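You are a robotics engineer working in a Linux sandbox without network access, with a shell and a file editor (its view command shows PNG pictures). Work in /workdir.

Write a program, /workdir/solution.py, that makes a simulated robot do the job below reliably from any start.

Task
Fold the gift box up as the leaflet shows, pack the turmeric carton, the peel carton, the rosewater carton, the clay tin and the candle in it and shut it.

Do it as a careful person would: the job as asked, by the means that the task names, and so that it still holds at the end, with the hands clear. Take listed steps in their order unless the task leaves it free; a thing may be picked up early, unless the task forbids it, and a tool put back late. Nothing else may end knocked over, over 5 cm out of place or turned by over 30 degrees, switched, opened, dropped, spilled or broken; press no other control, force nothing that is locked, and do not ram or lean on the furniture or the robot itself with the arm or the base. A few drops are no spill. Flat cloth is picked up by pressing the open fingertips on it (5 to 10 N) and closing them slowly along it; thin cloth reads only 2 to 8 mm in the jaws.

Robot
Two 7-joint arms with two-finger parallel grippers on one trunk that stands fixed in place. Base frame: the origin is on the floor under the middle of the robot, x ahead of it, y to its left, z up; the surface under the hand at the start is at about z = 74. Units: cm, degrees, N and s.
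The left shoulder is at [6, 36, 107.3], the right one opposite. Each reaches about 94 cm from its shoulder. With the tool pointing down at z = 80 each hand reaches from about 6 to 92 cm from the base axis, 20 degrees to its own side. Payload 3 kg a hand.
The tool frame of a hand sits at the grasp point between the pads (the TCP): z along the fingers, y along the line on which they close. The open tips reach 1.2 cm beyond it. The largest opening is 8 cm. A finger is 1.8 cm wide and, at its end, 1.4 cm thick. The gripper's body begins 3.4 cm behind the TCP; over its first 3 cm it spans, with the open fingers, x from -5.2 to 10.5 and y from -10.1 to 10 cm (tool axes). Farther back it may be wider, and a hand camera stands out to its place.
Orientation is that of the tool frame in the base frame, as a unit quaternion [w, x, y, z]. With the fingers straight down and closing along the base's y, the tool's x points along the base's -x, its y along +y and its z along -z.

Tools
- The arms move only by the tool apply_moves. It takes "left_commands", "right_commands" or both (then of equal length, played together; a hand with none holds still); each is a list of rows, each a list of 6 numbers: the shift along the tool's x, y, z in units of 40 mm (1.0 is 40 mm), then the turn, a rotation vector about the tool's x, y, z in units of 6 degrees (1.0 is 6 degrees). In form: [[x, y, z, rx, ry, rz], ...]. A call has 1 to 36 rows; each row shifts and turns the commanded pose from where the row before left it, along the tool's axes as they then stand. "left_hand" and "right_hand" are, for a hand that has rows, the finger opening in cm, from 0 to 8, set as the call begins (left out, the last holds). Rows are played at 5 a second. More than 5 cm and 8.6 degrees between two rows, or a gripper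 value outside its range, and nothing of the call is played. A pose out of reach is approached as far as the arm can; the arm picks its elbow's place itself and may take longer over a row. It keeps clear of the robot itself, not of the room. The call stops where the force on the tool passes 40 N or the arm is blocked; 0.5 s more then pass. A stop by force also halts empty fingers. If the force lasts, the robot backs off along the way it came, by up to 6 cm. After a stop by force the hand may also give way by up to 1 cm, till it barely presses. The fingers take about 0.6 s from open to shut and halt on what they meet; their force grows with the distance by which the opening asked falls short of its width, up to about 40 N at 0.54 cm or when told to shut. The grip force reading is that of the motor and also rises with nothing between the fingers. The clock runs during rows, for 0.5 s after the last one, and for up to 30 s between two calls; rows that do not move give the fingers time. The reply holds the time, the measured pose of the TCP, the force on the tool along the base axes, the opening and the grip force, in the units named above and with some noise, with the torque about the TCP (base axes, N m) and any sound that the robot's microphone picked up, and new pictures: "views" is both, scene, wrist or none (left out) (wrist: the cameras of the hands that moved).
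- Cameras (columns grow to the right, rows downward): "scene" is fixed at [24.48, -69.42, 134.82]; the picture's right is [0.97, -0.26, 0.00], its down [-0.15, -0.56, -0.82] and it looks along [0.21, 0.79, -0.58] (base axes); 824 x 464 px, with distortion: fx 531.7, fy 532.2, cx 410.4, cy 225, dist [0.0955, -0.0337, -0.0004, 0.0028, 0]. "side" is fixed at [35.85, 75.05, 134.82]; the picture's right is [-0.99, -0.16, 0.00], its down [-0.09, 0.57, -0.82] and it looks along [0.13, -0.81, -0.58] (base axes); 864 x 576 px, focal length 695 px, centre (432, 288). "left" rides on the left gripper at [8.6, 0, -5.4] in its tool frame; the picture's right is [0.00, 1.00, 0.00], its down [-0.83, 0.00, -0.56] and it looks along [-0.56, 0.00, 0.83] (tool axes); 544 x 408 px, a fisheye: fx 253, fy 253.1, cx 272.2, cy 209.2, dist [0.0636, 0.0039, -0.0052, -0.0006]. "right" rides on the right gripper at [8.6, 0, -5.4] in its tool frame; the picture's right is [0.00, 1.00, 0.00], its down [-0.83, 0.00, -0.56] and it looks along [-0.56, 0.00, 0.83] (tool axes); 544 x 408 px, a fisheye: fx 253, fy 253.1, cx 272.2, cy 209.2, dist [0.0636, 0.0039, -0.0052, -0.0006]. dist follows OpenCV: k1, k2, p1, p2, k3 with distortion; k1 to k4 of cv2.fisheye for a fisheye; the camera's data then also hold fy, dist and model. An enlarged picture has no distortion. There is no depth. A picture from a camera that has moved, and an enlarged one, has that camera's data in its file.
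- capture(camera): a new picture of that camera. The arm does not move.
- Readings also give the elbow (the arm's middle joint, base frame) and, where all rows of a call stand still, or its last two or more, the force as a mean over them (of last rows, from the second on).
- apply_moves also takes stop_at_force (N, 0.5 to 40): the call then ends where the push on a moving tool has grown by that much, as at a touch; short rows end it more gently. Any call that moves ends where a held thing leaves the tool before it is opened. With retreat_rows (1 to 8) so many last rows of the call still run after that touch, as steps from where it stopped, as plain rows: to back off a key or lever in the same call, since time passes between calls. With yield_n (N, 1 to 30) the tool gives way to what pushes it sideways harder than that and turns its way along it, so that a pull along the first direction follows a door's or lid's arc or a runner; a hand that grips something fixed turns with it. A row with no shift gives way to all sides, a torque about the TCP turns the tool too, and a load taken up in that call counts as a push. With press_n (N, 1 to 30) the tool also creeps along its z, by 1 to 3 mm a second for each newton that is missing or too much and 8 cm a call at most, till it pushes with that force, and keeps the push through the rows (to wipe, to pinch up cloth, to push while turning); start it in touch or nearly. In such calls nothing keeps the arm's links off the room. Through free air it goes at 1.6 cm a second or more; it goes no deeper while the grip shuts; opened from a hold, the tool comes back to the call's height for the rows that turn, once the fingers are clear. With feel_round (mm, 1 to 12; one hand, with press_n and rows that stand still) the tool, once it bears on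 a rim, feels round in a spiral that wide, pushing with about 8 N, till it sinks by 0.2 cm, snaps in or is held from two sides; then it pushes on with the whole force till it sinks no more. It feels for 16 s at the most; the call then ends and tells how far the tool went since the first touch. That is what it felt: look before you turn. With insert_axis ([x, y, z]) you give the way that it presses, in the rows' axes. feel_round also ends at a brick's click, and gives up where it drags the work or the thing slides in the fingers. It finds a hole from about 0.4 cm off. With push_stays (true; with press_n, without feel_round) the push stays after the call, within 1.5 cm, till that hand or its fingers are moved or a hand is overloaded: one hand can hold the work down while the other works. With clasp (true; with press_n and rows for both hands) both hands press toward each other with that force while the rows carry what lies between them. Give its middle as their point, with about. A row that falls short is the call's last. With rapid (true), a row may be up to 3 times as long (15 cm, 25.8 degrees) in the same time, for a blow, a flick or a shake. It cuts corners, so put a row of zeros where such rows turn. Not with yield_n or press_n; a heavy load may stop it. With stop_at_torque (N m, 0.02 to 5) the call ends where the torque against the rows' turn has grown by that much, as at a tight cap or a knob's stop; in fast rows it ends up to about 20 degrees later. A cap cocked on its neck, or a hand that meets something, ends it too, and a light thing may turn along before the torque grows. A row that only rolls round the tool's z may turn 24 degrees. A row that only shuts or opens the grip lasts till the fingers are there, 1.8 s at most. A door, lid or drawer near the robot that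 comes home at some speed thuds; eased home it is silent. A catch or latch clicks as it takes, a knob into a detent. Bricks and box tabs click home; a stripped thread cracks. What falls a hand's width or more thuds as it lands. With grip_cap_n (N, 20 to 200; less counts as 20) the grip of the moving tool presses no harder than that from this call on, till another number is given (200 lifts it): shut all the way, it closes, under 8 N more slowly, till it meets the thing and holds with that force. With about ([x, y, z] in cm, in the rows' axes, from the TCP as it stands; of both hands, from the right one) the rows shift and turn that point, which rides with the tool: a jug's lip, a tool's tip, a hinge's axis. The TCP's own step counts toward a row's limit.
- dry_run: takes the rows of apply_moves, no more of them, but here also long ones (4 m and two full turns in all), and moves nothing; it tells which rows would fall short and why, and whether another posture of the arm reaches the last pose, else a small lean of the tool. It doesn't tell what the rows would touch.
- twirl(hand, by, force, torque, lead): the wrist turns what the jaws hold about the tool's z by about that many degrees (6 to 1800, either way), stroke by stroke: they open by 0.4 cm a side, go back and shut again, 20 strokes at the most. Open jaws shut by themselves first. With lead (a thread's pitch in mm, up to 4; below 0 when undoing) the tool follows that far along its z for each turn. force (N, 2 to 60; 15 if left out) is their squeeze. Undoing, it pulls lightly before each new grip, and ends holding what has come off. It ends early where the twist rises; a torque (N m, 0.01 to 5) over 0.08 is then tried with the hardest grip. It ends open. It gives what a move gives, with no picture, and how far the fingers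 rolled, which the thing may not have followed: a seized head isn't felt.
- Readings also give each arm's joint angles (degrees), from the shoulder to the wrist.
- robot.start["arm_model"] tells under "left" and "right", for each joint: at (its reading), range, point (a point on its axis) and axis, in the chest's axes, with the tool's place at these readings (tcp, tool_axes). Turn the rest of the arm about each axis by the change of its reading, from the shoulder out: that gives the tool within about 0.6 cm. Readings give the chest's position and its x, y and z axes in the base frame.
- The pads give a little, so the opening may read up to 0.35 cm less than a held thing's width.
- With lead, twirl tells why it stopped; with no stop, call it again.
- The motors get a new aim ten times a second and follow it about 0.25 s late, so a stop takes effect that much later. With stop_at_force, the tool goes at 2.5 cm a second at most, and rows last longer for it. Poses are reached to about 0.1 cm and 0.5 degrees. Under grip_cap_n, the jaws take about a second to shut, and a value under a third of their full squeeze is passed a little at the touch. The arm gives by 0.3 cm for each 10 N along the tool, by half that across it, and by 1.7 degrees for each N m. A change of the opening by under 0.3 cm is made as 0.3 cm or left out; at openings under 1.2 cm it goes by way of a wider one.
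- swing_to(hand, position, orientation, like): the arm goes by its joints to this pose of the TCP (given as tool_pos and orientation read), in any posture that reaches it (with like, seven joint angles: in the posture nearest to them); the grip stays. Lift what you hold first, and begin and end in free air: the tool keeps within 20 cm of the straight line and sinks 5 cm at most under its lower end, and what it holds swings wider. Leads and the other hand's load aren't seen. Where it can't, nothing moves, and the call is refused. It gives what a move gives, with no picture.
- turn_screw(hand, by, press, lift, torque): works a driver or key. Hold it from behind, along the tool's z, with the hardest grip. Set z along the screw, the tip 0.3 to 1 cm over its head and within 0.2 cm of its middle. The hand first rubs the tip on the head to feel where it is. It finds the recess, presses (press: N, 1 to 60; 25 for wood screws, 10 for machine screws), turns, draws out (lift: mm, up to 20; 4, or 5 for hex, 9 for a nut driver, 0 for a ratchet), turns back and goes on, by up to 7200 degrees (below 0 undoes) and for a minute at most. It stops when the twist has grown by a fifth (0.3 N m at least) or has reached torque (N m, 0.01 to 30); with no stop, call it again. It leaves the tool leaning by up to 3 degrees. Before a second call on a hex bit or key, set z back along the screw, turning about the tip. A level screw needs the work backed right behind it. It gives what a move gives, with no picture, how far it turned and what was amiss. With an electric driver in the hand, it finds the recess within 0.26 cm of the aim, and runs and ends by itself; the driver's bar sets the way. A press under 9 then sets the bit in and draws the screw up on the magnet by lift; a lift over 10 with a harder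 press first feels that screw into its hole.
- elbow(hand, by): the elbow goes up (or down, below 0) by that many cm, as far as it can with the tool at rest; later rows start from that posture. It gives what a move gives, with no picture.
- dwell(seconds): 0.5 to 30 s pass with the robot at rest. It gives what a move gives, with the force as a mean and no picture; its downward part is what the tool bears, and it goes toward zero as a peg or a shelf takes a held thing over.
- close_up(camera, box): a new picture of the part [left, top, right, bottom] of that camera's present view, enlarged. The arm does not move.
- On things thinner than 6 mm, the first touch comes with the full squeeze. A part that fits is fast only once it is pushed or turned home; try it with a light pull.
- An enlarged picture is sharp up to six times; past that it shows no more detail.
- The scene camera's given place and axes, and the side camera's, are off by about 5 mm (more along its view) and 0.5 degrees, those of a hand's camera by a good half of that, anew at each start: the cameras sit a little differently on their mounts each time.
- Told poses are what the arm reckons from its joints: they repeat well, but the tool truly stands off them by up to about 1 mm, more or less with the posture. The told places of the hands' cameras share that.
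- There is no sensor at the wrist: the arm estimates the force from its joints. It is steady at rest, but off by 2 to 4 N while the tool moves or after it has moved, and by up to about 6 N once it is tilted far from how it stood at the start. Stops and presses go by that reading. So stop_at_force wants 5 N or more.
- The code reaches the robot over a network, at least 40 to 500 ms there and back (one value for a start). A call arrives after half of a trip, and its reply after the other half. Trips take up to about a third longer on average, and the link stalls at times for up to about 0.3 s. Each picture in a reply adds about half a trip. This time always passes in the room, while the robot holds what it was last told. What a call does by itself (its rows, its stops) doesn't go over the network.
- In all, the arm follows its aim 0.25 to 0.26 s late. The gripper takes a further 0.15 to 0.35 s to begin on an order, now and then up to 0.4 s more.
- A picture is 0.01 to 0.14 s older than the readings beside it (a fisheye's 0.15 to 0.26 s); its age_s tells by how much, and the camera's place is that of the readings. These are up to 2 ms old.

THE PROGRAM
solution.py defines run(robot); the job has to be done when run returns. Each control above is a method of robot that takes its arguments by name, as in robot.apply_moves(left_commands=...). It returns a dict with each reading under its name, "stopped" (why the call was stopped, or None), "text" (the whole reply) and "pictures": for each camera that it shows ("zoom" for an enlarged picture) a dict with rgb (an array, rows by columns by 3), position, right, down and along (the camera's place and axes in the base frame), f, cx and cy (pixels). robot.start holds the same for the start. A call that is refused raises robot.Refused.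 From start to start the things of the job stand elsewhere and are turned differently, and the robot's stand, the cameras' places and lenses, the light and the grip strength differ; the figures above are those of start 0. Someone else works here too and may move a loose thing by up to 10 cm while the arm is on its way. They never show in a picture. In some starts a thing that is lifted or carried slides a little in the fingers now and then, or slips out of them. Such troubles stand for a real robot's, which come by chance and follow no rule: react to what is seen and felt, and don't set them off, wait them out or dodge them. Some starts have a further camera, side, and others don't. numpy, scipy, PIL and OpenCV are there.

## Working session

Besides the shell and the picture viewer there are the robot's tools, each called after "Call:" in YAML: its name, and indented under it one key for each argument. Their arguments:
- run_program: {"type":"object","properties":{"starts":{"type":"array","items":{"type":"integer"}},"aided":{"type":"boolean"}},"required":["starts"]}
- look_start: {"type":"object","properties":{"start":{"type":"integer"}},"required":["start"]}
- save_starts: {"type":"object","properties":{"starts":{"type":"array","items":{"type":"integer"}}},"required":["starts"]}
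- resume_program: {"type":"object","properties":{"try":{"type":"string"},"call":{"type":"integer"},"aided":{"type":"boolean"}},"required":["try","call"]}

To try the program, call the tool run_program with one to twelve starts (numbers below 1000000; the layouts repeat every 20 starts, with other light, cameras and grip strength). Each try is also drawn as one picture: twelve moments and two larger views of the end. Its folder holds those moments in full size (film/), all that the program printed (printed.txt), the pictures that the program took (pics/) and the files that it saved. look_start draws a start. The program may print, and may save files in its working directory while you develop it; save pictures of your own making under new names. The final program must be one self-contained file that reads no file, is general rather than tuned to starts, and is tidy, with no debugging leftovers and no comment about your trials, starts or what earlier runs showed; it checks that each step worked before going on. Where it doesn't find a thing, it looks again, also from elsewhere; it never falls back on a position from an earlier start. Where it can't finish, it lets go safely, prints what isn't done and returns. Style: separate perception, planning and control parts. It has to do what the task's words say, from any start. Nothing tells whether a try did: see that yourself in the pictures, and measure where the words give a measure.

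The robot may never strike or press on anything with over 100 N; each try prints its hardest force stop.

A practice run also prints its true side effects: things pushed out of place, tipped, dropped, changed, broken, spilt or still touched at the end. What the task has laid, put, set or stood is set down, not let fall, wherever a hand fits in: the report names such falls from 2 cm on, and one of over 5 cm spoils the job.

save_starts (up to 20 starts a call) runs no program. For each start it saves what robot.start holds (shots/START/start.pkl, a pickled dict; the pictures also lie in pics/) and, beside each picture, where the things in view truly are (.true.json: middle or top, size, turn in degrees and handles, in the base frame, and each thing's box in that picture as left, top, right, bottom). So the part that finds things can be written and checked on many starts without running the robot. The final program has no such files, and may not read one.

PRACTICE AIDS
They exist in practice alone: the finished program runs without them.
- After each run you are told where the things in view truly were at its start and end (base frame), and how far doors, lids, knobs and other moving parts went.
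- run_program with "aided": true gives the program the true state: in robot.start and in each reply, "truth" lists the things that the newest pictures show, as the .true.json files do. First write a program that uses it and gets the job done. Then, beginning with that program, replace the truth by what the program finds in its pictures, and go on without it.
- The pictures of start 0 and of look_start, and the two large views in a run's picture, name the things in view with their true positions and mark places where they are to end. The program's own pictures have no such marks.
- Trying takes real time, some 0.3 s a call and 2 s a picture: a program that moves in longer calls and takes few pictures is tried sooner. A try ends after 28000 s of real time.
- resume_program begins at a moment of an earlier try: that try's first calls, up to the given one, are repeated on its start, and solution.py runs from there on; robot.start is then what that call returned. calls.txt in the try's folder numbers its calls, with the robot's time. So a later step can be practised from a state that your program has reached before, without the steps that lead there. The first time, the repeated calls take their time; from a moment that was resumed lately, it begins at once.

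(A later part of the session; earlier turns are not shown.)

```bash
cd /workdir && cat dev/steps.py
```

```text
def hold(g,B,s,p,z,y,cam,op=0,off=(0,0,1.2),depth=.8):
    h=HAND[s]; P=lambda d:B.at((p[0],p[1],.35+d),z,y,cam,off)
    travel(g,h,P(2),op); mv(g,h,[P(0),P(-depth)],step=.5,hold=1)
def line(a,b,step):
    a=np.array(a,float); b=np.array(b,float); n=max(1,math.ceil(np.linalg.norm(b-a)/step)); return [a+(b-a)*k/n for k in range(1,n+1)]
def edge_lift(g,B,s,c,o,w,upto=50,cam=None,tilt=14):
    h=HAND[s]; c=np.array(c,float); o=np.array(o,float)
    T=lambda r,z,tl=2.4:B.at(c+o*r+UP*z,lean(o,tl),o,cam,(0,4,1.2))
    travel(g,h,T(w+.3,1.5),8,out=B.R@V*s*6)
    mv(g,h,[T(*q) for q in line((w+.3,1.5),(w+.3,.2),.4)+line((w+.3,.2),(w+.25,0),.1)+line((w+.25,0),(w-.15,0),.06)],hold=1); st(g,B,'edge',h)
    path=[T(w-.15-.3*min(z,1)-z*z/(2.9*w),z) for z in np.arange(.1,2.05,.1)]
    mv(g,h,path); st(g,B,'lift',h)
    path=[T(*q) for q in line((w-.7,2),(w+.2,1.9),.45)+line((w+.2,1.9),(w+.2,.15),.6)+line((w+.2,.15),(w-.15,.15),.15)]
    for a in np.arange(8,upto+.1,2):
        lag=np.interp(a,[6,upto],[.35,.6])
        path.append(T(w*cd(a)+.15*sd(a)-np.interp(a,[8,20,upto],[.2,.3,.25]),.15+w*sd(a)-.15*cd(a)-lag,2.4+(tilt-2.4)*max(0,a-15)/(upto-15)))
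    mv(g,h,path); st(g,B,'lifted',h)
def push_over(g,B,s,c,o,w,a0,a1,cam,tl=10,r=3.6):
    h=HAND[s]; c=np.array(c,float); o=np.array(o,float); k=1 if o@np.array(cam)>0 else -1
    X=lambda x,z:B.at(c+o*x+UP*z,lean(o,tl),np.cross(o,UP),cam,(-.9*k,0,1.2))
    p,R=g.cmd[h]; mv(g,h,[(p+B.R@o*1.8,R),(p+B.R@o*4,R)],step=.9); st(g,B,'off',h)
    travel(g,h,X(w+.7,.6),0,z=79)
    path=[X(w*cd(a)+.15*sd(a)-.25,max(.6,w*sd(a)-.9)) for a in np.arange(a0,75,5)]+[X(r*cd(a)+.15*sd(a),.15+r*sd(a)-.15*cd(a)) for a in np.linspace(80,a1,int((a1-80)/5)+1)]
    mv(g,h,path,step=.6); st(g,B,'over',h)
    mv(g,h,path[::-1][:int((a1-65)/5):2]+[X(w*cd(55)+.5,w)],step=1.2); st(g,B,'off',h)
def side(g,B,s,up=-5.3):
    up*=B.m
    hold(g,B,-s,(0,-s*4.6),lean(-s*V,15),U,-s*V,depth=.85); st(g,B,'hold',HAND[-s])
    edge_lift(g,B,s,(up,s*8.15,0),s*V,4.85,cam=-B.m*U)
    push_over(g,B,s,(up*.5,s*8.15,0),s*V,4.85,20,143,s*V)
def away(g,B,s,op=None,u=0):
    h=HAND[s]; p,R=g.cmd[h]; a=p.copy(); a[2]=max(a[2],86); b=B.P((u,s*19,12)); b[0]=max(b[0],42)
    mv(g,h,[(a,R),(b,R)],op,step=4)
def ear(g,B,s,e,shut=0.6,log=False):
    """e=-1 front, +1 back"""
    h=HAND[s]
    E=lambda x,v:B.at((e*(7.06+x),s*v,2.5),-UP,-s*V,-B.m*U,(0,3,1.2))
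    travel(g,h,E(4.0,12.8),6)
    path=[E(4.0,11),E(4.0,9.8),E(3.7,8.4),E(3.0,7.0),E(2.0,5.9),E(.8,5.4),E(-.5,5.2),E(-1.4,5.15),E(-2.3,5.15)]
    if log:
        for i in range(0,9,3): mv(g,h,path[i:i+3],step=.5); st(g,B,f'ear{i}',h)
    else: mv(g,h,path,step=.8); st(g,B,'ear',h)
    mv(g,h,[path[-1]],shut,hold=6,grip_cap_n=20); st(g,B,'pinch',h)
    p,R=path[-1]; mv(g,h,[(p,R)]*5+[(p+UP*5,R)],6,step=1.2); st(g,B,'up',h)
def ears(g,B,seq,log=False):
    for s,e in seq:
        hold(g,B,-s,(-e*11,-s*4),lean(-e*U,8),V,-B.m*U); st(g,B,'hold',HAND[-s])
        ear(g,B,s,e,log=log); away(g,B,s); away(g,B,-s)
def ear_pose(B,s,e,a,b,r,h):
    d=s*V*cd(a)+UP*sd(a); n=-s*V*sd(a)+UP*cd(a)
    t=e*U*cd(b)+n*sd(b); nb=n*cd(b)-e*U*sd(b)
    return B.at(np.array([e*7.06,s*8.15,.15])+d*h+t*r,-d,nb,-t)
def ear2(g,B,s,e,top=152,a=76,log=False,r=None,hh=2.5,wait=0):
    h=HAND[s]; r=r or (4.5 if e<0 else 4.1)
    E=lambda b,z=hh,a=a:ear_pose(B,s,e,a,b,r,z)
    travel(g,h,E(0,6.2,72),4); mv(g,h,[E(0,hh,72)],step=1.3)
    mv(g,h,[E(0,hh,72)],.6,hold=2)
    if log: st(g,B,'straddle',h)
    path=[E(b,hh,np.interp(b,[0,30],[72,a])) for b in np.linspace(0,top,20)[1:]]
    if log:
        for i in range(0,19,5): mv(g,h,path[i:i+5],turn=8.5); st(g,B,f'ear{i}',h)
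    else: mv(g,h,path,turn=8.5); st(g,B,'ear',h)
    if wait: g.note(g.r.dwell(seconds=wait)); st(g,B,'dwell',h)
    mv(g,h,[E(b) for b in np.linspace(top,82,10)[1:]],turn=8.5)
    mv(g,h,[E(82)]*3+[E(82,7)],3,step=1.5); st(g,B,'up',h)
def wall_pose(B,s,u,a,h,cam,pitch=0):
    d=s*V*cd(a)+UP*sd(a); n=-s*V*sd(a)+UP*cd(a)
    return B.at(np.array([u,s*8.15,.15])+d*h,-d*cd(pitch)-U*sd(pitch),n,cam)
def pinch(g,B,s,u,a0=71,a=84,cam=U,pre=.3,pitch=0):
    h=HAND[s]; W=lambda a,z:wall_pose(B,s,u,a,z,cam,pitch)
    travel(g,h,W(a0+3,6.5),4); mv(g,h,[W(a0+3,2.4)],step=1.4)
    mv(g,h,[W(a0+3,2.4),W(a,2.4),W(a,2.4),W(a,2.4)],1.2)
    mv(g,h,[W(a,2.4)],0,hold=4,grip_cap_n=20)
    if pre: mv(g,h,[W(a,2.4-pre)])
def unpinch(g,B,s):
    h=HAND[s]; p,R=g.pose(h); mv(g,h,[(p,R)]*3+[(p-R[:,2]*5,R)],4,step=1.7)
def look(g,B,tag,P=(-6,0,3),half=14,cams=('scene',)):
    for c in cams: g.zoom(c,B.P(P),half)
    st(g,B,tag)
def turned(B,pose,about,axis,deg):
    """pose turned about a box-frame axis; deg follows the right-hand rule in box coordinates"""
    Q=B.R@rot(axis,deg)@B.R.T; o=B.P(about); return o+Q@(pose[0]-o),Q@pose[1]
def front(g,B,s,v=4.5,log=True):
    """s: worker's side"""
    h=HAND[s]; k=HAND[-s]; held=g.cmd[k]; tilt=lambda d:turned(B,held,(7.4,0,0),V,d)
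    F=lambda x,z,op,tl=15:B.at((-7.4+x,s*v,.15+z),lean(-U,tl),U,s*V,(0,op/2+1.35,1.2))
    mv(g,k,[tilt(6)],turn=2); st(g,B,'tilt',k)
    travel(g,h,F(-11.5,1.0,0),0)
    mv(g,h,[F(-10.2,1.0,0)],step=.5); st(g,B,'edge',h,k)
    g.go(**{h:[F(-9.8,1.4,0),F(-9.4,2,0)],k:[tilt(3),tilt(0)]},step=.3,turn=1.5); st(g,B,'down',h,k)
    mv(g,h,[F(x,z,0) for x,z in((-8.3,3.6),(-6.5,5.3),(-4.3,6.6))],step=.7); st(g,B,'up',h,k)
    mv(g,h,[F(-4.3,6.6,2.6)]*3+[F(x,z,2.6) for x,z in((-1.5,7.1),(.8,7))],2.6,step=.7); st(g,B,'up',h,k); look(g,B,'z')
    mv(g,h,[F(x,z,2.6) for x,z in((2.6,6.4),(3.6,5.4),(3.7,4.5))],step=.5); st(g,B,'over',h,k); look(g,B,'z')
    mv(g,h,[F(3.8,3.2,2.6,7),F(3.8,2,2.6,0)],step=.4); st(g,B,'in',h,k); look(g,B,'z')
    unpinch(g,B,-s); st(g,B,'free',h)
    mv(g,h,[F(3.8,2,2.6,0)]+[F(2.1,2,.9,0)]*6,0,grip_cap_n=30,step=.5); st(g,B,'click',h); look(g,B,'z')
    p,R=g.cmd[h]; mv(g,h,[(p,R)]*3+[(p+UP*6,R)],4,step=1.5); look(g,B,'z')
def press_over(g,B,s,top,wait,u=-2.6,r=3.7,tl=10):
    h=HAND[s]; c=np.array((u,s*8.15,0)); o=s*V; w=4.85
    X=lambda x,z:B.at(c+o*x+UP*z,lean(o,tl),np.cross(o,UP),o,(-.9,0,1.2))
    A=lambda a:X(r*cd(a)+.15*sd(a),.15+r*sd(a)-.15*cd(a))
    travel(g,h,X(4,3.6),0,z=81)
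    mv(g,h,[A(a) for a in np.linspace(80,top,14)],step=.6)
    if wait: g.note(g.r.dwell(seconds=wait)); st(g,B,'dwell',h)
    mv(g,h,[A(a) for a in np.arange(top,75,-12)]+[X(3.5,5)],step=1.2); away(g,B,s); st(g,B,'off',h)
def ear3(g,B,s,e,b0=-10,top=152,wait=0,hh=2.5):
    h=HAND[s]; r=4.5 if e<0 else 4.1
    E=lambda b,z=hh,a=82:ear_pose(B,s,e,a,b,r,z)
    travel(g,h,E(b0,6.2,88),5,z=81); mv(g,h,[E(b0,hh,88)],step=1.3)
    mv(g,h,[E(b0,hh,88),E(b0),E(b0)]+[E(b) for b in np.linspace(b0,top,int((top-b0)/8.3)+2)[1:]],.6,turn=8.5); st(g,B,'ear',h)
    if wait: g.note(g.r.dwell(seconds=wait))
    mv(g,h,[E(b,hh,86) for b in np.linspace(top,86,10)[1:]],turn=8.5)
    mv(g,h,[E(86,hh,86)]*3+[E(86,7,86)],3,step=1.5); st(g,B,'up',h)
def front(g,B,s,v=4.5,op=3.2,TL=28):
    """s: worker's side"""
    h=HAND[s]; k=HAND[-s]; held=g.cmd[k]; tilt=lambda d:turned(B,held,(7.4,0,0),V,d)
    F=lambda x,z,op,tl=15:B.at((-7.4+x,s*v,.15+z),lean(-U,tl),U,s*V,(0,op/2+1.35,1.2))
    O=lambda x,z,op,tl:B.at((-7.4+x,s*v,.15+z),lean(-U,tl),U,s*V,(0,-op/2,1.2))
    mv(g,k,[tilt(6)],turn=2)
    travel(g,h,F(-11.5,1.0,0),0)
    mv(g,h,[F(-10.2,1.0,0)],step=.5)
    g.go(**{h:[F(-9.8,1.4,0),F(-9.4,2,0)],k:[tilt(3),tilt(0)]},step=.3,turn=1.5)
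    mv(g,h,[F(x,z,0) for x,z in((-8.4,3.9),(-6.6,6.0),(-3.7,7.9),(-1,8.5))],step=.7); st(g,B,'up',h,k)
    mv(g,h,[F(-7,7.5,0),F(-9.5,5.5,0,TL)],step=1.5); st(g,B,'off',h)
    mv(g,h,[F(-8,4,op,TL)]*3+[F(x,z,op,TL) for x,z in((-4.4,4),(-2,5.4),(.6,6))],op,step=.7); st(g,B,'up2',h,k)
    mv(g,h,[O(-.2,3.9,op,TL)],step=.5); st(g,B,'over',h,k); look(g,B,'z')
    mv(g,h,[O(-.2,3.5,op,14)],step=.3,turn=2); st(g,B,'in1',h,k)
    mv(g,h,[O(-.2,2.8,op,4),O(-.2,1.9,op,0)],step=.3,turn=2); st(g,B,'in',h,k); look(g,B,'z')
    unpinch(g,B,-s); st(g,B,'free',h)
    mv(g,h,[O(-.2,1.9,op,0)]+[O(-.2,1.9,.9,0)]*8,0,grip_cap_n=30,step=.5); st(g,B,'click',h)
    p,R=g.cmd[h]; mv(g,h,[(p,R)]*3+[(p+UP*6,R)],4,step=1.5); look(g,B,'z')
def front(g,B,s,v=4.0,op=4.2,TL=15,rho=4.2):
    """s: worker's side"""
    h=HAND[s]; k=HAND[-s]; held=g.cmd[k]; tilt=lambda d:turned(B,held,(7.4,0,0),V,d)
    F=lambda x,z,op,tl=TL:B.at((-7.4+x,s*v,.15+z),lean(-U,tl),U,s*V,(0,op/2+1.35,1.2))
    O=lambda x,z,op,tl:B.at((-7.4+x,s*v,.15+z),lean(-U,tl),U,s*V,(0,-op/2,1.2))
    A=lambda t:F(rho*sd(t)-.15*cd(t),4.86+rho*cd(t)+.15*sd(t)+.35*np.clip((t-70)/20,0,1),op)
    mv(g,k,[tilt(6)],turn=2)
    travel(g,h,F(-11.5,1.0,0),0)
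    mv(g,h,[F(-10.2,1.0,0)],step=.5)
    g.go(**{h:[F(-9.8,1.4,0),F(-9.4,2,0)],k:[tilt(3),tilt(0)]},step=.3,turn=1.5)
    mv(g,h,[F(x,z,0) for x,z in((-8.4,3.9),(-6.6,6.1),(-3.7,8.1))],step=.7); st(g,B,'up',h)
    mv(g,h,[F(-3.7,8.1,op)]*3+[A(0)],op,step=.7); st(g,B,'0',h,k)
    for t in(20,40,65,90): mv(g,h,[A(t-10),A(t)],step=.4); st(g,B,str(t),h)
    mv(g,h,[F(4.2,4.6,op)],step=.3); st(g,B,'100',h,k)
    mv(g,h,[F(4.1,4.6,3)]*5,3,step=.3); st(g,B,'back',h); look(g,B,'z')
    unpinch(g,B,-s); away(g,B,-s); st(g,B,'free',h)
    mv(g,h,[O(-.15,3,3,8)],step=.3,turn=2); st(g,B,'in1',h)
    mv(g,h,[O(-.15,1.9,3,0)],step=.3,turn=2); st(g,B,'in',h); look(g,B,'z')
    mv(g,h,[O(-.15,1.9,.9,0)]*8,0,grip_cap_n=30,step=.5); st(g,B,'click',h)
    p,R=g.cmd[h]; mv(g,h,[(p,R)]*3+[(p+UP*6,R)],4,step=1.5); look(g,B,'z')
def front_pose(B,s,v,z): return B.at((-7.1,s*v,z),-UP,U,s*V)
def grab_front(g,B,s,v=4.0,z=2):
    h=HAND[s]; travel(g,h,front_pose(B,s,v,6.5),4); mv(g,h,[front_pose(B,s,v,z)],step=1.5)
    mv(g,h,[front_pose(B,s,v,z)]*5,0,grip_cap_n=200)
def over_x(g,B,s,c,o,w,top,wait,tl=10):
    h=HAND[s]; c=np.array(c,float); r=w-1.15
    X=lambda x,z:B.at(c+o*x+UP*z,lean(o,tl),np.cross(o,UP),o,(-.9,0,1.2))
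    A=lambda a:X(r*cd(a)+.15*sd(a),.15+r*sd(a)-.15*cd(a)+.3*np.clip((a-150)/30,0,1))
    p,R=g.cmd[h]; mv(g,h,[(p+B.R@o*1.8,R),(p+B.R@o*4,R)],step=.9); st(g,B,'off',h)
    travel(g,h,X(w+.7,.6),0,z=79)
    mv(g,h,[X(w*cd(a)+.15*sd(a)-.25,max(.6,w*sd(a)-.9)) for a in np.arange(20,75,7)]+[A(a) for a in np.linspace(80,top,15)],step=.6)
    if wait: g.note(g.r.dwell(seconds=wait))
    st(g,B,'over',h)
    mv(g,h,[A(a) for a in np.arange(top,80,-14)]+[X(2,5)],step=1.2); st(g,B,'off',h)
def over_y(g,B,s,c,o,w,top,wait,tl=15):
    h=HAND[s]; c=np.array(c,float); r=w-1.15
    X=lambda x,z,tl=tl:B.at(c+o*x+UP*z,lean(o,tl),-o,s*V,(0,1.35,1.2))
    A=lambda a:X(r*cd(a)+.15*sd(a),.15+r*sd(a)-.15*cd(a)+.3*np.clip((a-150)/30,0,1),np.interp(a,[100,170],[tl,0]))
    p,R=g.cmd[h]; mv(g,h,[(p+B.R@o*1.8,R),(p+B.R@o*3,R)],step=.9); st(g,B,'off',h)
    travel(g,h,X(w+.7,.85),0,z=82)
    mv(g,h,[X(w*cd(a)+.15*sd(a)-.25,max(.85,w*sd(a)-.9)) for a in np.arange(20,75,7)]+[A(a) for a in np.linspace(80,top,15)],step=.6)
    if wait: g.note(g.r.dwell(seconds=wait))
    st(g,B,'over',h)
    mv(g,h,[A(a) for a in np.arange(top,80,-14)]+[X(2,5)],step=1.2); st(g,B,'off',h)
def wing(g,B,s,top=178,wait=5):
    hold(g,B,-s,(23,-s*4.0),lean(-s*V,15),U,-s*V,depth=.85); st(g,B,'hold',HAND[-s])
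    edge_lift(g,B,s,(18.3,s*7.7,0),s*V,4.1,cam=-B.m*U)
    over_x(g,B,s,(19.5,s*7.7,0),s*V,4.1,top,wait)
def lift_x(g,B,s,c,o,w,pen=.55,tl=1,log=(),upto=60):
    h=HAND[s]; c=np.array(c,float)
    X=lambda x,z,tl=tl:B.at(c+o*x+UP*z,lean(o,tl),np.cross(o,UP),o,(-.9,0,1.2))
    travel(g,h,X(w+.4,1.5),0)
    mv(g,h,[X(*q) for q in line((w+.4,1.5),(w+.4,.2),.45)+line((w+.4,.2),(w+.3,0),.1)+line((w+.3,0),(w-pen*.7,0),.08)],hold=1); st(g,B,'edge',h)
    P=lambda a:X((w-pen)*cd(a),w*sd(a)*(1-.3*pen/w))
    a0=0
    for a in list(log)+[upto]:
        mv(g,h,[P(b) for b in np.arange(a0+2,a+.1,2)]); a0=a; st(g,B,f'a{a}',h)
def on_x(g,B,s,c,o,w,top,wait,a0=25,tl=10):
    h=HAND[s]; c=np.array(c,float); r=w-1.15
    X=lambda x,z:B.at(c+o*x+UP*z,lean(o,tl),np.cross(o,UP),o,(-.9,0,1.2))
    A=lambda a:X(r*cd(a)+.15*sd(a),.15+r*sd(a)-.15*cd(a)+.3*np.clip((a-150)/30,0,1))
    mv(g,h,[X(w+.6,3),X(w+.6,.6)],step=.7); st(g,B,'off',h)
    mv(g,h,[X(w*cd(a)+.15*sd(a)-.25,max(.6,w*sd(a)-.9)) for a in np.arange(a0,75,7)]+[A(a) for a in np.linspace(80,top,15)],step=.6)
    if wait: g.note(g.r.dwell(seconds=wait))
    st(g,B,'over',h)
    mv(g,h,[A(a) for a in np.arange(top,80,-14)]+[X(2,5)],step=1.2); st(g,B,'off',h)
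def pry(g,B,s,c,o,w,cam,d=3.3,top=24,depth=.9,gap=.3,log=(3,8,16)):
    h=HAND[s]; c=np.array(c,float); o=np.array(o,float)
    P=lambda ph,op,z:B.at(c-o*(d+1.35)+UP*(.3+z),lean(-o,ph),o,cam,(0,-(op/2+1.35),1.2))
    op0=d+w+gap
    def span(ph):
        return (d+1.35)*cd(ph)+math.sqrt(w*w-((d+1.35)*sd(ph))**2)-1.35
    travel(g,h,P(-1,op0,2),op0)
    mv(g,h,[P(-1,op0,0),P(-1,op0,-depth)],step=.5,hold=2); st(g,B,'press',h)
    mv(g,h,[P(-1,op0,-depth)]*2+[P(-1,d+w,-depth)]*4,0,grip_cap_n=20); st(g,B,'shut',h)
    a0=0
    for a in list(log)+[top]:
        mv(g,h,[P(b,span(b),-depth) for b in np.arange(a0+1,a+.1,1)],hold=1); a0=a; st(g,B,f'ph{a} span{span(a):.2f}',h)
    op=g.last[h+'_opening']
    mv(g,h,[P(top,op,-depth),P(top,op,.3)],min(8,op+.6),step=.5); st(g,B,'rel',h)
    mv(g,h,[P(top,op,1.5),P(top,op,6)],8,step=1.5); st(g,B,'up',h)
def hold1(g,B,s,p,e,out,depth=1.2,ln=17,pitch=5.5):
    """one finger of the open hand presses at p; the hand's middle lies toward e"""
    h=HAND[s]; z=unit(lean(out,ln)+unit(e)*sd(pitch))
    P=lambda d:B.at((p[0],p[1],.3+d),z,e,out,(.9,-5.35,1.2))
    travel(g,h,P(2),8); mv(g,h,[P(0),P(-depth)],step=.5,hold=1)
def pad_lift(g,B,s,c,o,w,cam,op=6.5,upto=46,log=(),pen=.65):
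    h=HAND[s]; c=np.array(c,float); o=np.array(o,float); t0=math.degrees(.36/op)
    T=lambda r,z,tl=t0:B.at(c+o*r+UP*z,lean(o,tl),o,cam,(0,op/2,1.2))
    travel(g,h,T(w+.4,1.5),op,out=B.R@V*s*6)
    mv(g,h,[T(*q) for q in line((w+.4,1.5),(w+.4,.25),.45)+line((w+.4,.25),(w+.35,.02),.12)+line((w+.35,.02),(w-.3,.02),.08)],hold=1); st(g,B,'edge',h,HAND[-s])
    def P(a):
        q=np.interp(a,[0,7,25,upto],[.3,pen,pen,.4])
        return T((w-q)*cd(a),.02+(w-.25)*sd(a),t0+10*max(0,a-15)/(upto-15))
    a0=0
    for a in list(log)+[upto]:
        mv(g,h,[P(b) for b in np.arange(a0+1,a+.1,1 if a<=12 else 2)]); a0=a; st(g,B,f'a{a}',h,HAND[-s])
def pad_lift(g,B,s,c,o,w,cam,op=6.5,tops=(13,32,52),pen=.75,rock=False):
    h=HAND[s]; c=np.array(c,float); o=np.array(o,float); t0=math.degrees(.36/op)
    def T(r,z,a=0):
        tl=t0+8*max(0,a-20)/30
        if rock: tl=math.degrees(math.asin((.2-z)/(op+1.35*(z>.2)))) if z>.02 else t0
        return B.at(c+o*r+UP*z,lean(o,tl),o,cam,(0,op/2,1.2))
    p,R=T(w+.4,.02); travel(g,h,(p+UP*1.4,R),op,out=B.R@V*s*6)
    mv(g,h,[(p+UP*.7,R),(p+UP*.25,R),(p+UP*.1,R),(p,R)]+[T(*q) for q in line((w+.4,.02),(w-.3,.02),.1)],hold=1); st(g,B,'edge',h,HAND[-s])
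    z0=0
    for top in tops:
        P=lambda a:T((w-np.interp(a,[0,6,25,55],[q0,pen,pen,pen-.3]))*cd(a),.02+(w-.25)*sd(a),a)
        path=[P(a) for a in np.arange(2,top+.1,2)]
        mv(g,h,path,hold=0); st(g,B,f'a{top}',h,HAND[-s])
        if top!=tops[-1]:
            z=.02+(w-.25)*sd(top)
            mv(g,h,[T(*q) for q in line((w*cd(top),z),(w+.3,z*.8),.5)+line((w+.3,z*.8),(w+.3,.1),.5)+line((w+.3,.1),(w-.3,.1),.2)]); st(g,B,'seat',h)
def on_pad(g,B,s,c,o,w,cam,op,a0,top,wait):
    h=HAND[s]; c=np.array(c,float); o=np.array(o,float)
    def A(a):
        r=np.interp(a,[a0,95],[w-.4,w-1.15])
        return B.at(c+o*(r*cd(a)+.15*sd(a))+UP*(.15+r*sd(a)-.15*cd(a)),lean(o,np.interp(a,[a0,90,140],[-15,8,3])),o,cam,(0,op/2,1.2))
    mv(g,h,[A(a) for a in np.linspace(a0+5,95,9)],turn=4); st(g,B,'95',h)
    mv(g,h,[A(a) for a in np.linspace(100,top,10)])
    g.note(g.r.dwell(seconds=wait)); st(g,B,'over',h)
    p,R=A(85); mv(g,h,[A(a) for a in np.arange(top,84,-14)]+[(p+B.R@o,R),(p+B.R@o+UP*3,R)],step=1.2); st(g,B,'off',h)
def front_pose(B,s,v,z,ln=0): return B.at((-7.1,s*v,z),lean(s*V,ln),U,s*V)
def grab_front(g,B,s,v=4.0,z=2,ln=0):
    h=HAND[s]; travel(g,h,front_pose(B,s,v,7,ln),4); mv(g,h,[front_pose(B,s,v,z,ln)],step=1.5)
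    mv(g,h,[front_pose(B,s,v,z,ln)]*5,0,grip_cap_n=200)
def pad_lift(g,B,s,c,o,w,cam,op=6.5,tops=(16,28,54),pen=.7,rock=False,q0=.3):
    h=HAND[s]; c=np.array(c,float); o=np.array(o,float); t0=math.degrees(.33/op)
    def T(r,z,a=0):
        tl=t0+8*max(0,a-28)/26
        if rock: tl=math.degrees(math.asin((.25-z)/(op+1.35*(z>.25)))) if z>0 else t0
        return B.at(c+o*r+UP*z,lean(o,tl),o,cam,(0,op/2,1.2))
    p,R=T(w+.5,-.03); travel(g,h,(p+UP*1.4,R),op,out=B.R@V*s*6)
    path=[(p+UP*.7,R)]
    for top in tops:
        path+=[(p+UP*.3,R),(p+UP*.1,R),(p,R)]+[T(*q) for q in line((w+.5,-.03),(w-q0,-.03),.13)]
        mv(g,h,path,hold=1); st(g,B,'edge',h)
        P=lambda a:T((w-np.interp(a,[0,6,25,55],[q0,pen,pen,pen-.3]))*cd(a),(w-.25)*sd(a),a)
        mv(g,h,[P(a) for a in np.arange(2,top+.1,2)]); st(g,B,f'a{top}',h)
        z=(w-.25)*sd(top)
        path=[T(*q) for q in line(((w-pen)*cd(top),z),(w+.6,z),.5)+[(w+.6,z)]*2+line((w+.6,z),(w+.5,.6),.5)]
def raise_lid(g,B,s,top=104,wait=6,ln=25,v=1):
    h=HAND[s]; k=HAND[-s]; held=g.cmd[k]; up=lambda z:(held[0]+UP*z,held[1])
    X=lambda u,z:B.at((u,s*v,z),lean(U,ln),V,-U,(.9,0,1.2))
    def A(a):
        if a<65: return X(7.4+18.45*cd(a)-1.5*sd(ln),.15+18.45*sd(a)-1.5*cd(ln))
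        return X(7.4+17*cd(a)+.15*sd(a),.15+17*sd(a))
    travel(g,h,X(27.5,1.3),0,z=82)
    mv(g,k,[up(2.7)],step=1); st(g,B,'up',k)
    mv(g,h,[X(25.3,1.3)],step=.6); st(g,B,'under',h,k)
    g.go(**{h:[A(10),A(14)],k:[up(1),up(0)]},step=.5); st(g,B,'down',h,k)
    mv(g,h,[A(a) for a in np.arange(18,61,4)],step=1.5); st(g,B,'60',h,k)
    mv(g,h,[A(a) for a in np.arange(64,top+.1,4)],step=1.5)
    g.note(g.r.dwell(seconds=wait)); st(g,B,'top',h,k)
    p,R=A(44); mv(g,h,[A(a) for a in np.arange(top-6,43,-6)]+[(p+B.R@U*2.5,R),(p+B.R@U*2.5+UP*10,R)],step=2.5); st(g,B,'off',h)
def raise_lid(g,B,s,top=102,wait=6,ln=8,v=2):
    h=HAND[s]; k=HAND[-s]; held=g.cmd[k]; up=lambda z:(held[0]+UP*z,held[1])
    X=lambda u,z,ln=ln:B.at((u,s*v,z),lean(U,ln),U,s*V,(0,4,1.2))
    def A(a):
        r=np.interp(a,[30,70],[18.4,18.2]); return X(7.4+r*cd(a)+.2*sd(a),.15+r*sd(a)-.7,np.interp(a,[30,95],[ln,28]))
    travel(g,h,X(27,.9),8,z=82)
    mv(g,k,[up(1.4)],step=1); st(g,B,'up',k)
    mv(g,h,[X(25.7,.9)],step=.5); st(g,B,'under',h,k)
    g.go(**{h:[A(6),A(8)],k:[up(.7),up(0)]},step=.5); st(g,B,'down',h,k)
    mv(g,h,[A(a) for a in np.arange(12,61,4)],step=1.5); st(g,B,'60',h,k)
    mv(g,h,[A(a) for a in np.arange(64,top+.1,4)],step=1.5)
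    g.note(g.r.dwell(seconds=wait)); st(g,B,'top',h,k)
    p,R=A(50); mv(g,h,[A(a) for a in np.arange(top-6,49,-6)]+[(p+B.R@U*1.5,R),(p+B.R@U*1.5+UP*10,R)],step=2.5); st(g,B,'off',h)
def raise_lid(g,B,s,top=98,wait=20,ln=8,v=2):
    h=HAND[s]; k=HAND[-s]; held=g.cmd[k]; up=lambda z:(held[0]+UP*z,held[1])
    X=lambda u,z,ln=ln:B.at((u,s*v,z),lean(U,ln),U,s*V,(0,4,1.2))
    def A(a):
        r=np.interp(a,[8,30,60],[18.45,18.65,18.8]); return X(7.4+r*cd(a)+.2*sd(a),.15+r*sd(a)-.7,np.interp(a,[30,95],[ln,32]))
    travel(g,h,X(27,.9),8,z=82)
    mv(g,k,[up(1.4)],step=1)
    mv(g,h,[X(25.7,.9)],step=.5)
    g.go(**{h:[A(6),A(8)],k:[up(.7),up(0)]},step=.5); st(g,B,'down',h,k)
    mv(g,h,[A(a) for a in np.arange(12,33,4)],step=1.5); st(g,B,'32',h,k)
    mv(g,h,[A(a) for a in np.arange(36,61,4)],step=1.5); st(g,B,'60',h,k)
    mv(g,h,[A(a) for a in np.arange(64,85,4)],step=1.5); st(g,B,'84',h,k)
    mv(g,h,[A(a) for a in np.arange(86,top+.1,4)],step=1.5); st(g,B,'top',h,k)
    g.note(g.r.dwell(seconds=wait)); st(g,B,'top',h,k)
    p,R=A(56); mv(g,h,[A(a) for a in np.arange(top-6,55,-6)]+[(p+B.R@U*2,R),(p+B.R@U*2+UP*10,R)],step=2.5); st(g,B,'off',h)
def side_pose(B,s,u,z,pitch): return B.at((u,s*8.15,z),lean(-U,pitch),V,-U)
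def grab_side(g,B,s,u=-4.0,z=3.3,pitch=30):
    h=HAND[s]; p,R=side_pose(B,s,u,z,pitch); travel(g,h,(p-R[:,2]*4,R),3,z=84); mv(g,h,[(p,R)],step=1.4)
    mv(g,h,[(p,R)]*5,0,grip_cap_n=200)
def lid_pose(B,s,b,l,v=2,r=11.8,ln=None,dz=0):
    a=b+l; H=np.array([7.4+4.8*cd(b),.15+4.8*sd(b)]); d=np.array([cd(a),sd(a)]); n=np.array([sd(a),-cd(a)])
    if ln is None: ln=np.interp(a,[50,100,135,170],[8,22,18,0])
    if a<90-ln: q=H+13.9*d+.15*n-(13.9-r)*np.array([sd(ln),cd(ln)])
    else: q=H+r*d+.15*n
    return B.at((q[0],s*v,q[1]+dz),lean(U,ln),U,s*V,(0,4,1.2))
def shut(g,B,s):
    h=HAND[s]; k=HAND[-s]; L=lambda b,l,**kw:lid_pose(B,s,b,l,**kw)
    travel(g,h,L(32,6),8,z=97)
    mv(g,h,[L(b,13) for b in np.arange(34,91,4)],step=1.5); st(g,B,'up',h,k)
    mv(g,h,[L(90,l) for l in np.arange(16,29,3)],step=1.5); st(g,B,"28",h,k)
    p,R=g.cmd[k]; mv(g,k,[(p,R)]*4+[(p-R[:,2]*3.5,R),(p-R[:,2]*3.5-B.R@V*s*12,R)],2,step=1.7); st(g,B,'free',h)
    away(g,B,-s,u=-5)
    for a,b in((30,55),(58,70),(72,78),(80,85),(87,90)):
        mv(g,h,[L(90,l) for l in np.arange(a,b+.1,1.5)]); g.cap('scene'); st(g,B,f'l{b}',h)
    mv(g,h,[L(90,90,dz=-.25)],step=.1,hold=2); st(g,B,'press',h)
    mv(g,h,[L(90,90,dz=-.6)],step=.1,hold=2); st(g,B,'press',h)
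    mv(g,h,[L(90,90,dz=1)],step=.4,hold=2); st(g,B,'lift',h)
    mv(g,h,[L(90,90,dz=14)],step=1.5,hold=2); g.cap('scene'); st(g,B,'lift',h)
    away(g,B,s); g.cap('scene'); st(g,B,'end')
def lid_pose(B,s,b,l,v=2,r=None,ln=None,dz=0):
    a=b+l; H=np.array([7.4+4.8*cd(b),.15+4.8*sd(b)]); d=np.array([cd(a),sd(a)]); n=np.array([sd(a),-cd(a)])
    if ln is None: ln=np.interp(a,[50,100,150,175],[4,20,20,14])
    if r is None: r=np.interp(a,[100,165],[11.9,9.6])
    if a<90-ln: q=H+13.9*d+.15*n-(13.9-r)*np.array([sd(ln),cd(ln)])
    else: q=H+r*d+(.15+max(0,1.8*sd(ln-180+a)))*n
    return B.at((q[0],s*v,q[1]+dz),lean(U,ln),V,U,(-.9,0,1.2))
def brace(g,B,s,v=2.6,ln=20,depth=.7):
    h=HAND[s]; P=lambda d:B.at((-7.55,s*v,5.1+d),lean(-U,ln),V,-U,(-.25,0,1.2))
    travel(g,h,P(1.5),8,z=84); mv(g,h,[P(0),P(-depth)],step=.5,hold=1)
def shut(g,B,s):
    h=HAND[s]; k=HAND[-s]; L=lambda b,l,**kw:lid_pose(B,s,b,l,**kw)
    travel(g,h,L(32,6),0,z=97)
    mv(g,h,[L(b,13) for b in np.arange(34,91,4)],step=1.5); st(g,B,'up',h,k)
    for a,b in((16,30),(32,56),(58,70),(72,78),(79.5,85.5),(87,90)):
        mv(g,h,[L(90,l) for l in np.arange(a,b+.1,2 if b<72 else 1.5)]); st(g,B,f'l{b}',h,k)
        assert np.linalg.norm(B.inv(g.truth['gift box']['centre'])[:2])<2
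    mv(g,h,[L(90,90,dz=-.25)],step=.1,hold=2); st(g,B,'press',h)
    mv(g,h,[L(90,90,dz=-.6)],step=.1,hold=2); st(g,B,'press',h)
    mv(g,h,[L(90,90,dz=1)],step=.4,hold=2); st(g,B,'lift',h)
    mv(g,h,[L(90,90,dz=14)],step=1.5,hold=2); st(g,B,'lift',h)
    away(g,B,s); away(g,B,-s); g.cap('scene'); st(g,B,'end')
def lid_pose(B,s,b,l,v=3.6,r=None,ln=None,dz=0):
    a=b+l; H=np.array([7.4+4.8*cd(b),.15+4.8*sd(b)]); d=np.array([cd(a),sd(a)]); n=np.array([sd(a),-cd(a)])
    if ln is None: ln=np.interp(a,[50,100,150,175],[4,20,20,18])
    if r is None: r=np.interp(a,[100,165],[11.9,9.6])
    if a<90-ln: q=H+13.9*d+.15*n-(13.9-r)*np.array([sd(ln),cd(ln)])
    else: q=H+r*d+(.15+max(0,1.8*sd(ln-180+a)))*n
    return B.at((q[0],s*v,q[1]+dz),lean(U,ln),V,U,(-.9,0,1.2))
def brace(g,B,s,v=3.3,ln=22,depth=.7):
    h=HAND[s]; P=lambda d:B.at((-7.55,s*v,5.1+d),lean(-U,ln),V,-U,(-.25,0,1.2))
    travel(g,h,P(1.5),6.5,z=84); mv(g,h,[P(0),P(-depth)],step=.5,hold=1)
def chain(b,l):
    """flap hinge (u,z) and lid hinge"""
    H=np.array([7.4+4.8*cd(b),.15+4.8*sd(b)]); return H+13.78*np.array([cd(b+l),sd(b+l)]),H
def raise_flap(g,B,s,v=2,wait=8):
    h=HAND[s]; k=HAND[-s]; held=g.cmd[k]; tilt=lambda d:turned(B,held,(-7.55,0,0),V,-d)
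    X=lambda q,ln,op=8:B.at((q[0],s*v,q[1]),lean(U,ln),U,s*V,(0,op/2,1.2))
    def A(b,l):
        a=b+l; ln=np.interp(a,[10,58,85,102],[16,32,25,0]); C,H=chain(b,l); d=np.array([cd(a),sd(a)]); n=np.array([sd(a),-cd(a)])
        if a<90-ln: return X(C+3.92*d+.15*n-np.interp(a,[5,58],[1.9,1.1])*np.array([sd(ln),cd(ln)]),ln)
        return X(C+np.interp(a,[58,100],[2.8,1.5])*d+.15*n,ln)
    travel(g,h,X((31,.5),16),8,z=82)
    mv(g,k,[tilt(4.6)],turn=1.5); st(g,B,'tilt',k); print(B.inv(g.truth['lid flap']['centre']))
    mv(g,h,[X((29.35,.5),16)],step=.5); st(g,B,'under',h,k)
    g.go(**{h:[A(5,3),A(7,4)],k:[tilt(2.3),tilt(0)]},step=.5); st(g,B,'down',h,k)
    mv(g,h,[A(b,min(12,b*.5)) for b in np.arange(10,31,4)],step=1.7); st(g,B,'30',h,k)
    mv(g,h,[A(b,12) for b in np.arange(34,59,4)],step=1.7); st(g,B,'58',h,k)
    mv(g,h,[A(b,12) for b in np.arange(62,91,4)],step=1.7); st(g,B,'90',h,k)
    assert g.truth['lid']['pivot'][2]>78 and g.truth['lid']['centre'][2]>83
    def G(b,l,f,op=0,sl=0):
        C,H=chain(b,l); a=b+l+f; q=C+1.5*np.array([cd(a),sd(a)])+(op/2-.15 if op else 0)*np.array([-sd(a),cd(a)])
        z=lean(U,90-a); return B.at((q[0],s*v,q[1]),z*cd(sl)-s*V*sd(sl),np.cross(z,V),s*V)
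    mv(g,h,[G(90,12,0,8,15)],turn=4)
    for op in(6,4,2): mv(g,h,[G(90,12,0,op,15)],op,step=1.2)
    mv(g,h,[G(90,12,0,0,15)]*3,.6); mv(g,h,[G(90,12,0,0,15)]*4,0,grip_cap_n=20); st(g,B,'straddle',h,k)
    F=lambda b:G(b,15,np.interp(b,[10,90],[101,0]),0,15)
    mv(g,h,[F(b) for b in np.arange(86,49,-4)]); st(g,B,'fold',h,k)
    mv(g,h,[F(b) for b in np.arange(46,9,-4)],hold=10); st(g,B,'fold',h,k)
    mv(g,h,[G(b,15,f,0,15) for b,f in zip(np.linspace(10,33,8),np.linspace(101,58,8))]); st(g,B,'back',h,k)
    p,R=g.cmd[h]; mv(g,h,[(p,R)]*3+[(p-R[:,2]*5,R)],4,step=1.5); st(g,B,'off',h)
def side_brace(g,B,s,u=-3,ln=24,depth=1.2,pitch=10):
    h=HAND[s]; z=unit(lean(s*V,ln)+U*sd(pitch))
    P=lambda d:B.at((u,s*8.3,5.0+d),z,U,s*V,(-.45,4,1.2))
    travel(g,h,P(1.5),8,z=84); mv(g,h,[P(0),P(-depth)],step=.5,hold=1)
def tuck(g,B,s,a_rest=41,f0=58):
    h=HAND[s]; k=HAND[-s]; vv=-2.8
    X=lambda q,v,ln:B.at((q[0],s*v,q[1]),lean(U,ln),U,s*V,(0,4,1.2))
    dn=lambda a:(np.array([cd(a),sd(a)]),np.array([sd(a),-cd(a)]))
    def Fl(b,l,rf,v=0,ln=0):
        C,H=chain(b,l); d,n=dn(b+l+f0); return X(C+rf*d+.15*n,v,ln)
    def L(b,l,r,ln=0):
        C,H=chain(b,l); d,n=dn(b+l); return X(H+r*d+.15*n,vv,ln)
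    def T(b,a,f,rf=2.3,gap=0):
        C,H=chain(b,a-b); d,n=dn(a+f); Aq=C+rf*d+.15*n
        d,n=dn(a); w=Aq-H-(.15+gap)*n
        r=w@d-math.sqrt(64-(w@n)**2); q=H+r*d+(.15+gap)*n
        return X(q,vv,math.degrees(math.asin((Aq[1]-q[1])/8)))
    def P(b,l):
        a=b+l; ln=np.interp(a,[95,125,150],[22,10,0]); C,H=chain(b,l); d,n=dn(a)
        if a<90-ln: return X(C+.15*n-1.3*np.array([sd(ln),cd(ln)]),vv,ln)
        return L(b,l,np.interp(a,[68,100,125],[12.48,11.5,9.5]),ln)
    p,R=P(a_rest-2,2); travel(g,h,(p+B.R@U*1.5,R),8,z=95); st(g,B,'behind',h)
    mv(g,h,[P(a_rest-2,2)]+[P(b,10) for b in np.arange(a_rest-4,88,4)]+[P(90,12)],step=1.5); st(g,B,'up',h,k)
    assert g.truth['lid']['now']<25
    mv(g,h,[P(90,l) for l in np.arange(16,41,4)],step=1.5); st(g,B,'40',h,k)
    mv(g,h,[P(90,l) for l in np.arange(44,65,4)],step=1.5); st(g,B,'64',h,k)
    mv(g,h,[T(89,156,f0-4)],step=.5); st(g,B,'touch',h,k)
    mv(g,h,[T(86,156,f) for f in np.arange(f0,81,4)],step=.3); st(g,B,'flap',h,k)
    mv(g,h,[T(85,a,f) for a,f in((156,85),(156,90),(157,95),(158,101))],step=.3); st(g,B,'flap',h,k)
    mv(g,h,[T(86,a,f) for a,f in((160,101),(162,100),(164,97),(166,94),(167.5,92))],step=.3); st(g,B,'in',h,k)
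    mv(g,h,[L(87,82,7.6,5)],step=.3); st(g,B,'rel',h,k)
    mv(g,h,[L(88,l,7.6,7) for l in(84,87,90,92,93.5)],step=.3,hold=1); st(g,B,'down',h,k)
    p,R=g.cmd[h]; mv(g,h,[(p+UP*2,R)],step=.4,hold=1); st(g,B,'lift',h,k)
    mv(g,h,[(p+UP*9,R)],step=1.5); st(g,B,'lift',h,k)
    away(g,B,s); away(g,B,-s); g.cap('scene'); st(g,B,'end')
    g.note(g.r.dwell(seconds=20)); g.zoom('scene',B.P((0,0,4)),14); st(g,B,'end')
def side_brace(g,B,s,u=-4.5,ln=28,depth=1.2,pitch=12,yaw=5):
    h=HAND[s]; z=unit(lean(s*V,ln)+U*sd(pitch))
    P=lambda d:B.at((u,s*8.3,5.0+d),z,U*cd(yaw)-s*V*sd(yaw),s*V,(-.5,4,1.2))
    travel(g,h,P(1.5),8,z=84); mv(g,h,[P(0),P(-depth)],step=.5,hold=1)
def carry(g,B,h,c,deg):
    N=BF(c,deg); p,R=g.cmd[h]; Q=N.R@B.R.T
    mv(g,h,[(p+UP*.4,R),(N.o+Q@(p-B.o)+UP*.4,Q@R),(N.o+Q@(p-B.o),Q@R)],step=1,turn=4); return N
```

```bash
cd /workdir && cat dev/kin_in.py dev/mock.py
```

```text
import numpy as np, math
"""Offline model: Panda FK/IK emulation and sphere clearance."""
from scipy.spatial.transform import Rotation as Rot
DA=[0,0,0,8.25,-8.25,0,8.8]; D=[33.3,0,31.6,0,38.4,0,0]; AL=[0,-90,90,90,-90,90,90]
LO=np.array([-164,-99,-164,6,-164,-33,-209.]); HI=np.array([164,99,164,174,164,179,119.])
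def Rz(a):
    c,s=math.cos(a),math.sin(a); T=np.eye(4); T[:2,:2]=[[c,-s],[s,c]]; return T
def Rx(a):
    c,s=math.cos(a),math.sin(a); T=np.eye(4); T[1:3,1:3]=[[c,-s],[s,c]]; return T
def Tr(x,y,z):
    T=np.eye(4); T[:3,3]=x,y,z; return T
PRE=[Rx(math.radians(AL[i]))@Tr(DA[i],0,0)@Tr(0,0,D[i]) for i in range(7)]
def signs(h): m=-1 if h=='left' else 1; return np.array([m,1,m,-1,m,-1,m])
def toq(h,j): return np.radians(signs(h)*np.array(j,float)+[0,0,0,0,0,180,0])
def fk(h,j):
    q=toq(h,j); T=Tr(6,36 if h=='left' else -36,74); F=[]
    for i in range(7):
        T=T@PRE[i]@Rz(q[i]); F.append(T)
    F.append(T@Tr(0,0,20.7)@Rz(math.pi))
    return F
def jac(h,F):
    p=F[7][:3,3]; s=signs(h)
    return np.array([np.r_[np.cross(F[i][:3,2],p-F[i][:3,3])/100,F[i][:3,2]]*s[i] for i in range(7)]).T
def ik(h,j,p,R,it=12):
    j=np.array(j,float)
    for _ in range(it):
        F=fk(h,j); e=np.r_[(p-F[7][:3,3])/100,Rot.from_matrix(R@F[7][:3,:3].T).as_rotvec()]
        if np.linalg.norm(e)<2e-4: break
        Jm=jac(h,F); dq=Jm.T@np.linalg.solve(Jm@Jm.T+1e-4*np.eye(6),e)
        j=np.clip(j+np.degrees(np.clip(dq,-.2,.2)),LO,HI)
    F=fk(h,j); e=np.linalg.norm(p-F[7][:3,3])+10*Rot.from_matrix(R@F[7][:3,:3].T).magnitude()
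    return j,e
def sline(a,b,r,n): return [list(np.array(a)+(np.array(b)-np.array(a))*t)+[r] for t in np.linspace(0,1,n)]
SPH={2:sline((0,0,-12),(0,0,-6),6.2,2)+sline((8.25,2,0),(8.25,6,0),5.6,2),
     3:sline((0,0,2),(0,0,6),5.6,2)+sline((-8.25,7,0),(-8.25,11,0),5.8,2),
     4:sline((0,0,-25),(0,0,-21),5.8,2)+sline((0,4,-19),(0,7.5,-13),3.8,3)+sline((0,8,-11),(0,9,-5),3.2,3)+sline((0,4.5,0),(0,8,0),5.0,2),
     5:[[0,0,1,4.9],[4.4,0,0,4.9],[8.8,-1.2,0,4.6],[8.8,2,0,4.6],[8.8,4.5,0,4.0]],
     6:[[0,0,7.5,4.4],[0,0,9.5,4.0]]}
HSPH=sline((0,-7.5,-9.3),(0,7.5,-9.3),3.1,7)+sline((0,-8,-5.7),(0,8,-5.7),2.5,7)+sline((3,0,-10),(7.5,0,-6.5),1.0,4)+[[9,0,-5.6,2.0]]
def spheres(h,j,op=0):
    if h=='left':
        a,n=spheres('right',j,op); a[:,1]*=-1; return a,n
    F=fk(h,j); out=[];names=[]
    fing=[[0,s*(op/2+y),z,r] for s in(-1,1) for y,z,r in((.7,.3,1.0),(1.1,-1.2,1.15),(1.6,-2.6,1.2))]
    m=1 if h=='left' else -1
    fing+=[[x,m*y,-12.6,2.5] for x in(-1.5,1.5) for y in(5,7.8)]
    for k,S in list(SPH.items())+[(7,HSPH+fing)]:
        S=np.array(S,float); out.append(np.c_[S[:,:3]@F[k][:3,:3].T+F[k][:3,3],S[:,3]]); names+=[f'L{k+1}.{i}' for i in range(len(S))]
    return np.vstack(out),names
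def clearance(jl,jr,ol=0,orr=0):
    a,na=spheres('left',jl,ol); b,nb=spheres('right',jr,orr)
    d=np.linalg.norm(a[:,None,:3]-b[None,:,:3],axis=2)-a[:,3:]-b[:,3]
    H=lambda ns:[n[1] in '78' for n in ns]; d[np.ix_(H(na),H(nb))]+=20
    i,k=np.unravel_index(d.argmin(),d.shape); return round(float(d[i,k]),1),na[i],nb[k]
"""kinematic stand-in: python3 dev/mock.py [solution.py]"""
import sys, pickle, numpy as np, runpy, collections
sys.path.insert(0,'/workdir/dev')
import kin_in as K
from scipy.spatial.transform import Rotation as Rot
class T(dict):
    def __missing__(s,k): return {'now':99}
class Mock:
    class Refused(Exception): pass
    def __init__(s,n=3):
        s.start=pickle.load(open(f'/workdir/shots/{n}/start.pkl','rb')); s.t=0
        s.j={h:np.array(s.start[h+'_joint angles']) for h in('left','right')}
        s.c={}
        for h in s.j:
            F=K.fk(h,s.j[h])[7]; q=s.start[h+'_orientation']
            s.c[h]=(np.array(s.start[h+'_tool_pos'],float),Rot.from_quat([q[1],q[2],q[3],q[0]]).as_matrix())
        s.op={'left':8,'right':8}
    def reply(s):
        r={'time_s':s.t,'stopped':None,'text':'','pictures':s.start['pictures'],'truth':[]}
        for h in s.j:
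            x,y,z,w=Rot.from_matrix(s.c[h][1]).as_quat()
            r.update({h+'_tool_pos':list(s.c[h][0]),h+'_orientation':[w,x,y,z],h+'_wrist_force':[0,0,0],h+'_opening':s.op[h],h+'_joint angles':[round(float(a),1) for a in s.j[h]],h+'_gripper_force':0})
        return r
    def apply_moves(s,**k):
        for h in s.j:
            if k.get(h+'_hand') is not None: s.op[h]=k[h+'_hand']
            for row in k.get(h+'_commands') or []:
                p,R=s.c[h]; row=np.array(row); s.c[h]=(p+R@row[:3]*4,R@Rot.from_rotvec(np.radians(row[3:]*6)).as_matrix())
                s.j[h],e=K.ik(h,s.j[h],*s.c[h])
                if e>.3: print('  MOCK unreachable',h,round(e,1),s.j[h].round())
        s.t+=.7+.2*len(k.get('left_commands') or k.get('right_commands'))
        return s.reply()
    def dwell(s,seconds): s.t+=seconds; return s.reply()
    def capture(s,camera): return s.reply()
    def close_up(s,camera,box): return s.reply()
if __name__=='__main__':
    m=runpy.run_path(sys.argv[1] if len(sys.argv)>1 else '/workdir/solution.py'); G=m['run'].__globals__
    old=G['Rig'].__init__
    def init(s,r): old(s,r); s.truth=T()
    G['Rig'].__init__=init; G['st']=lambda g,B,tag,*h:print(g.n,tag,end='; ')
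    m['run'](Mock()); print('done')
```

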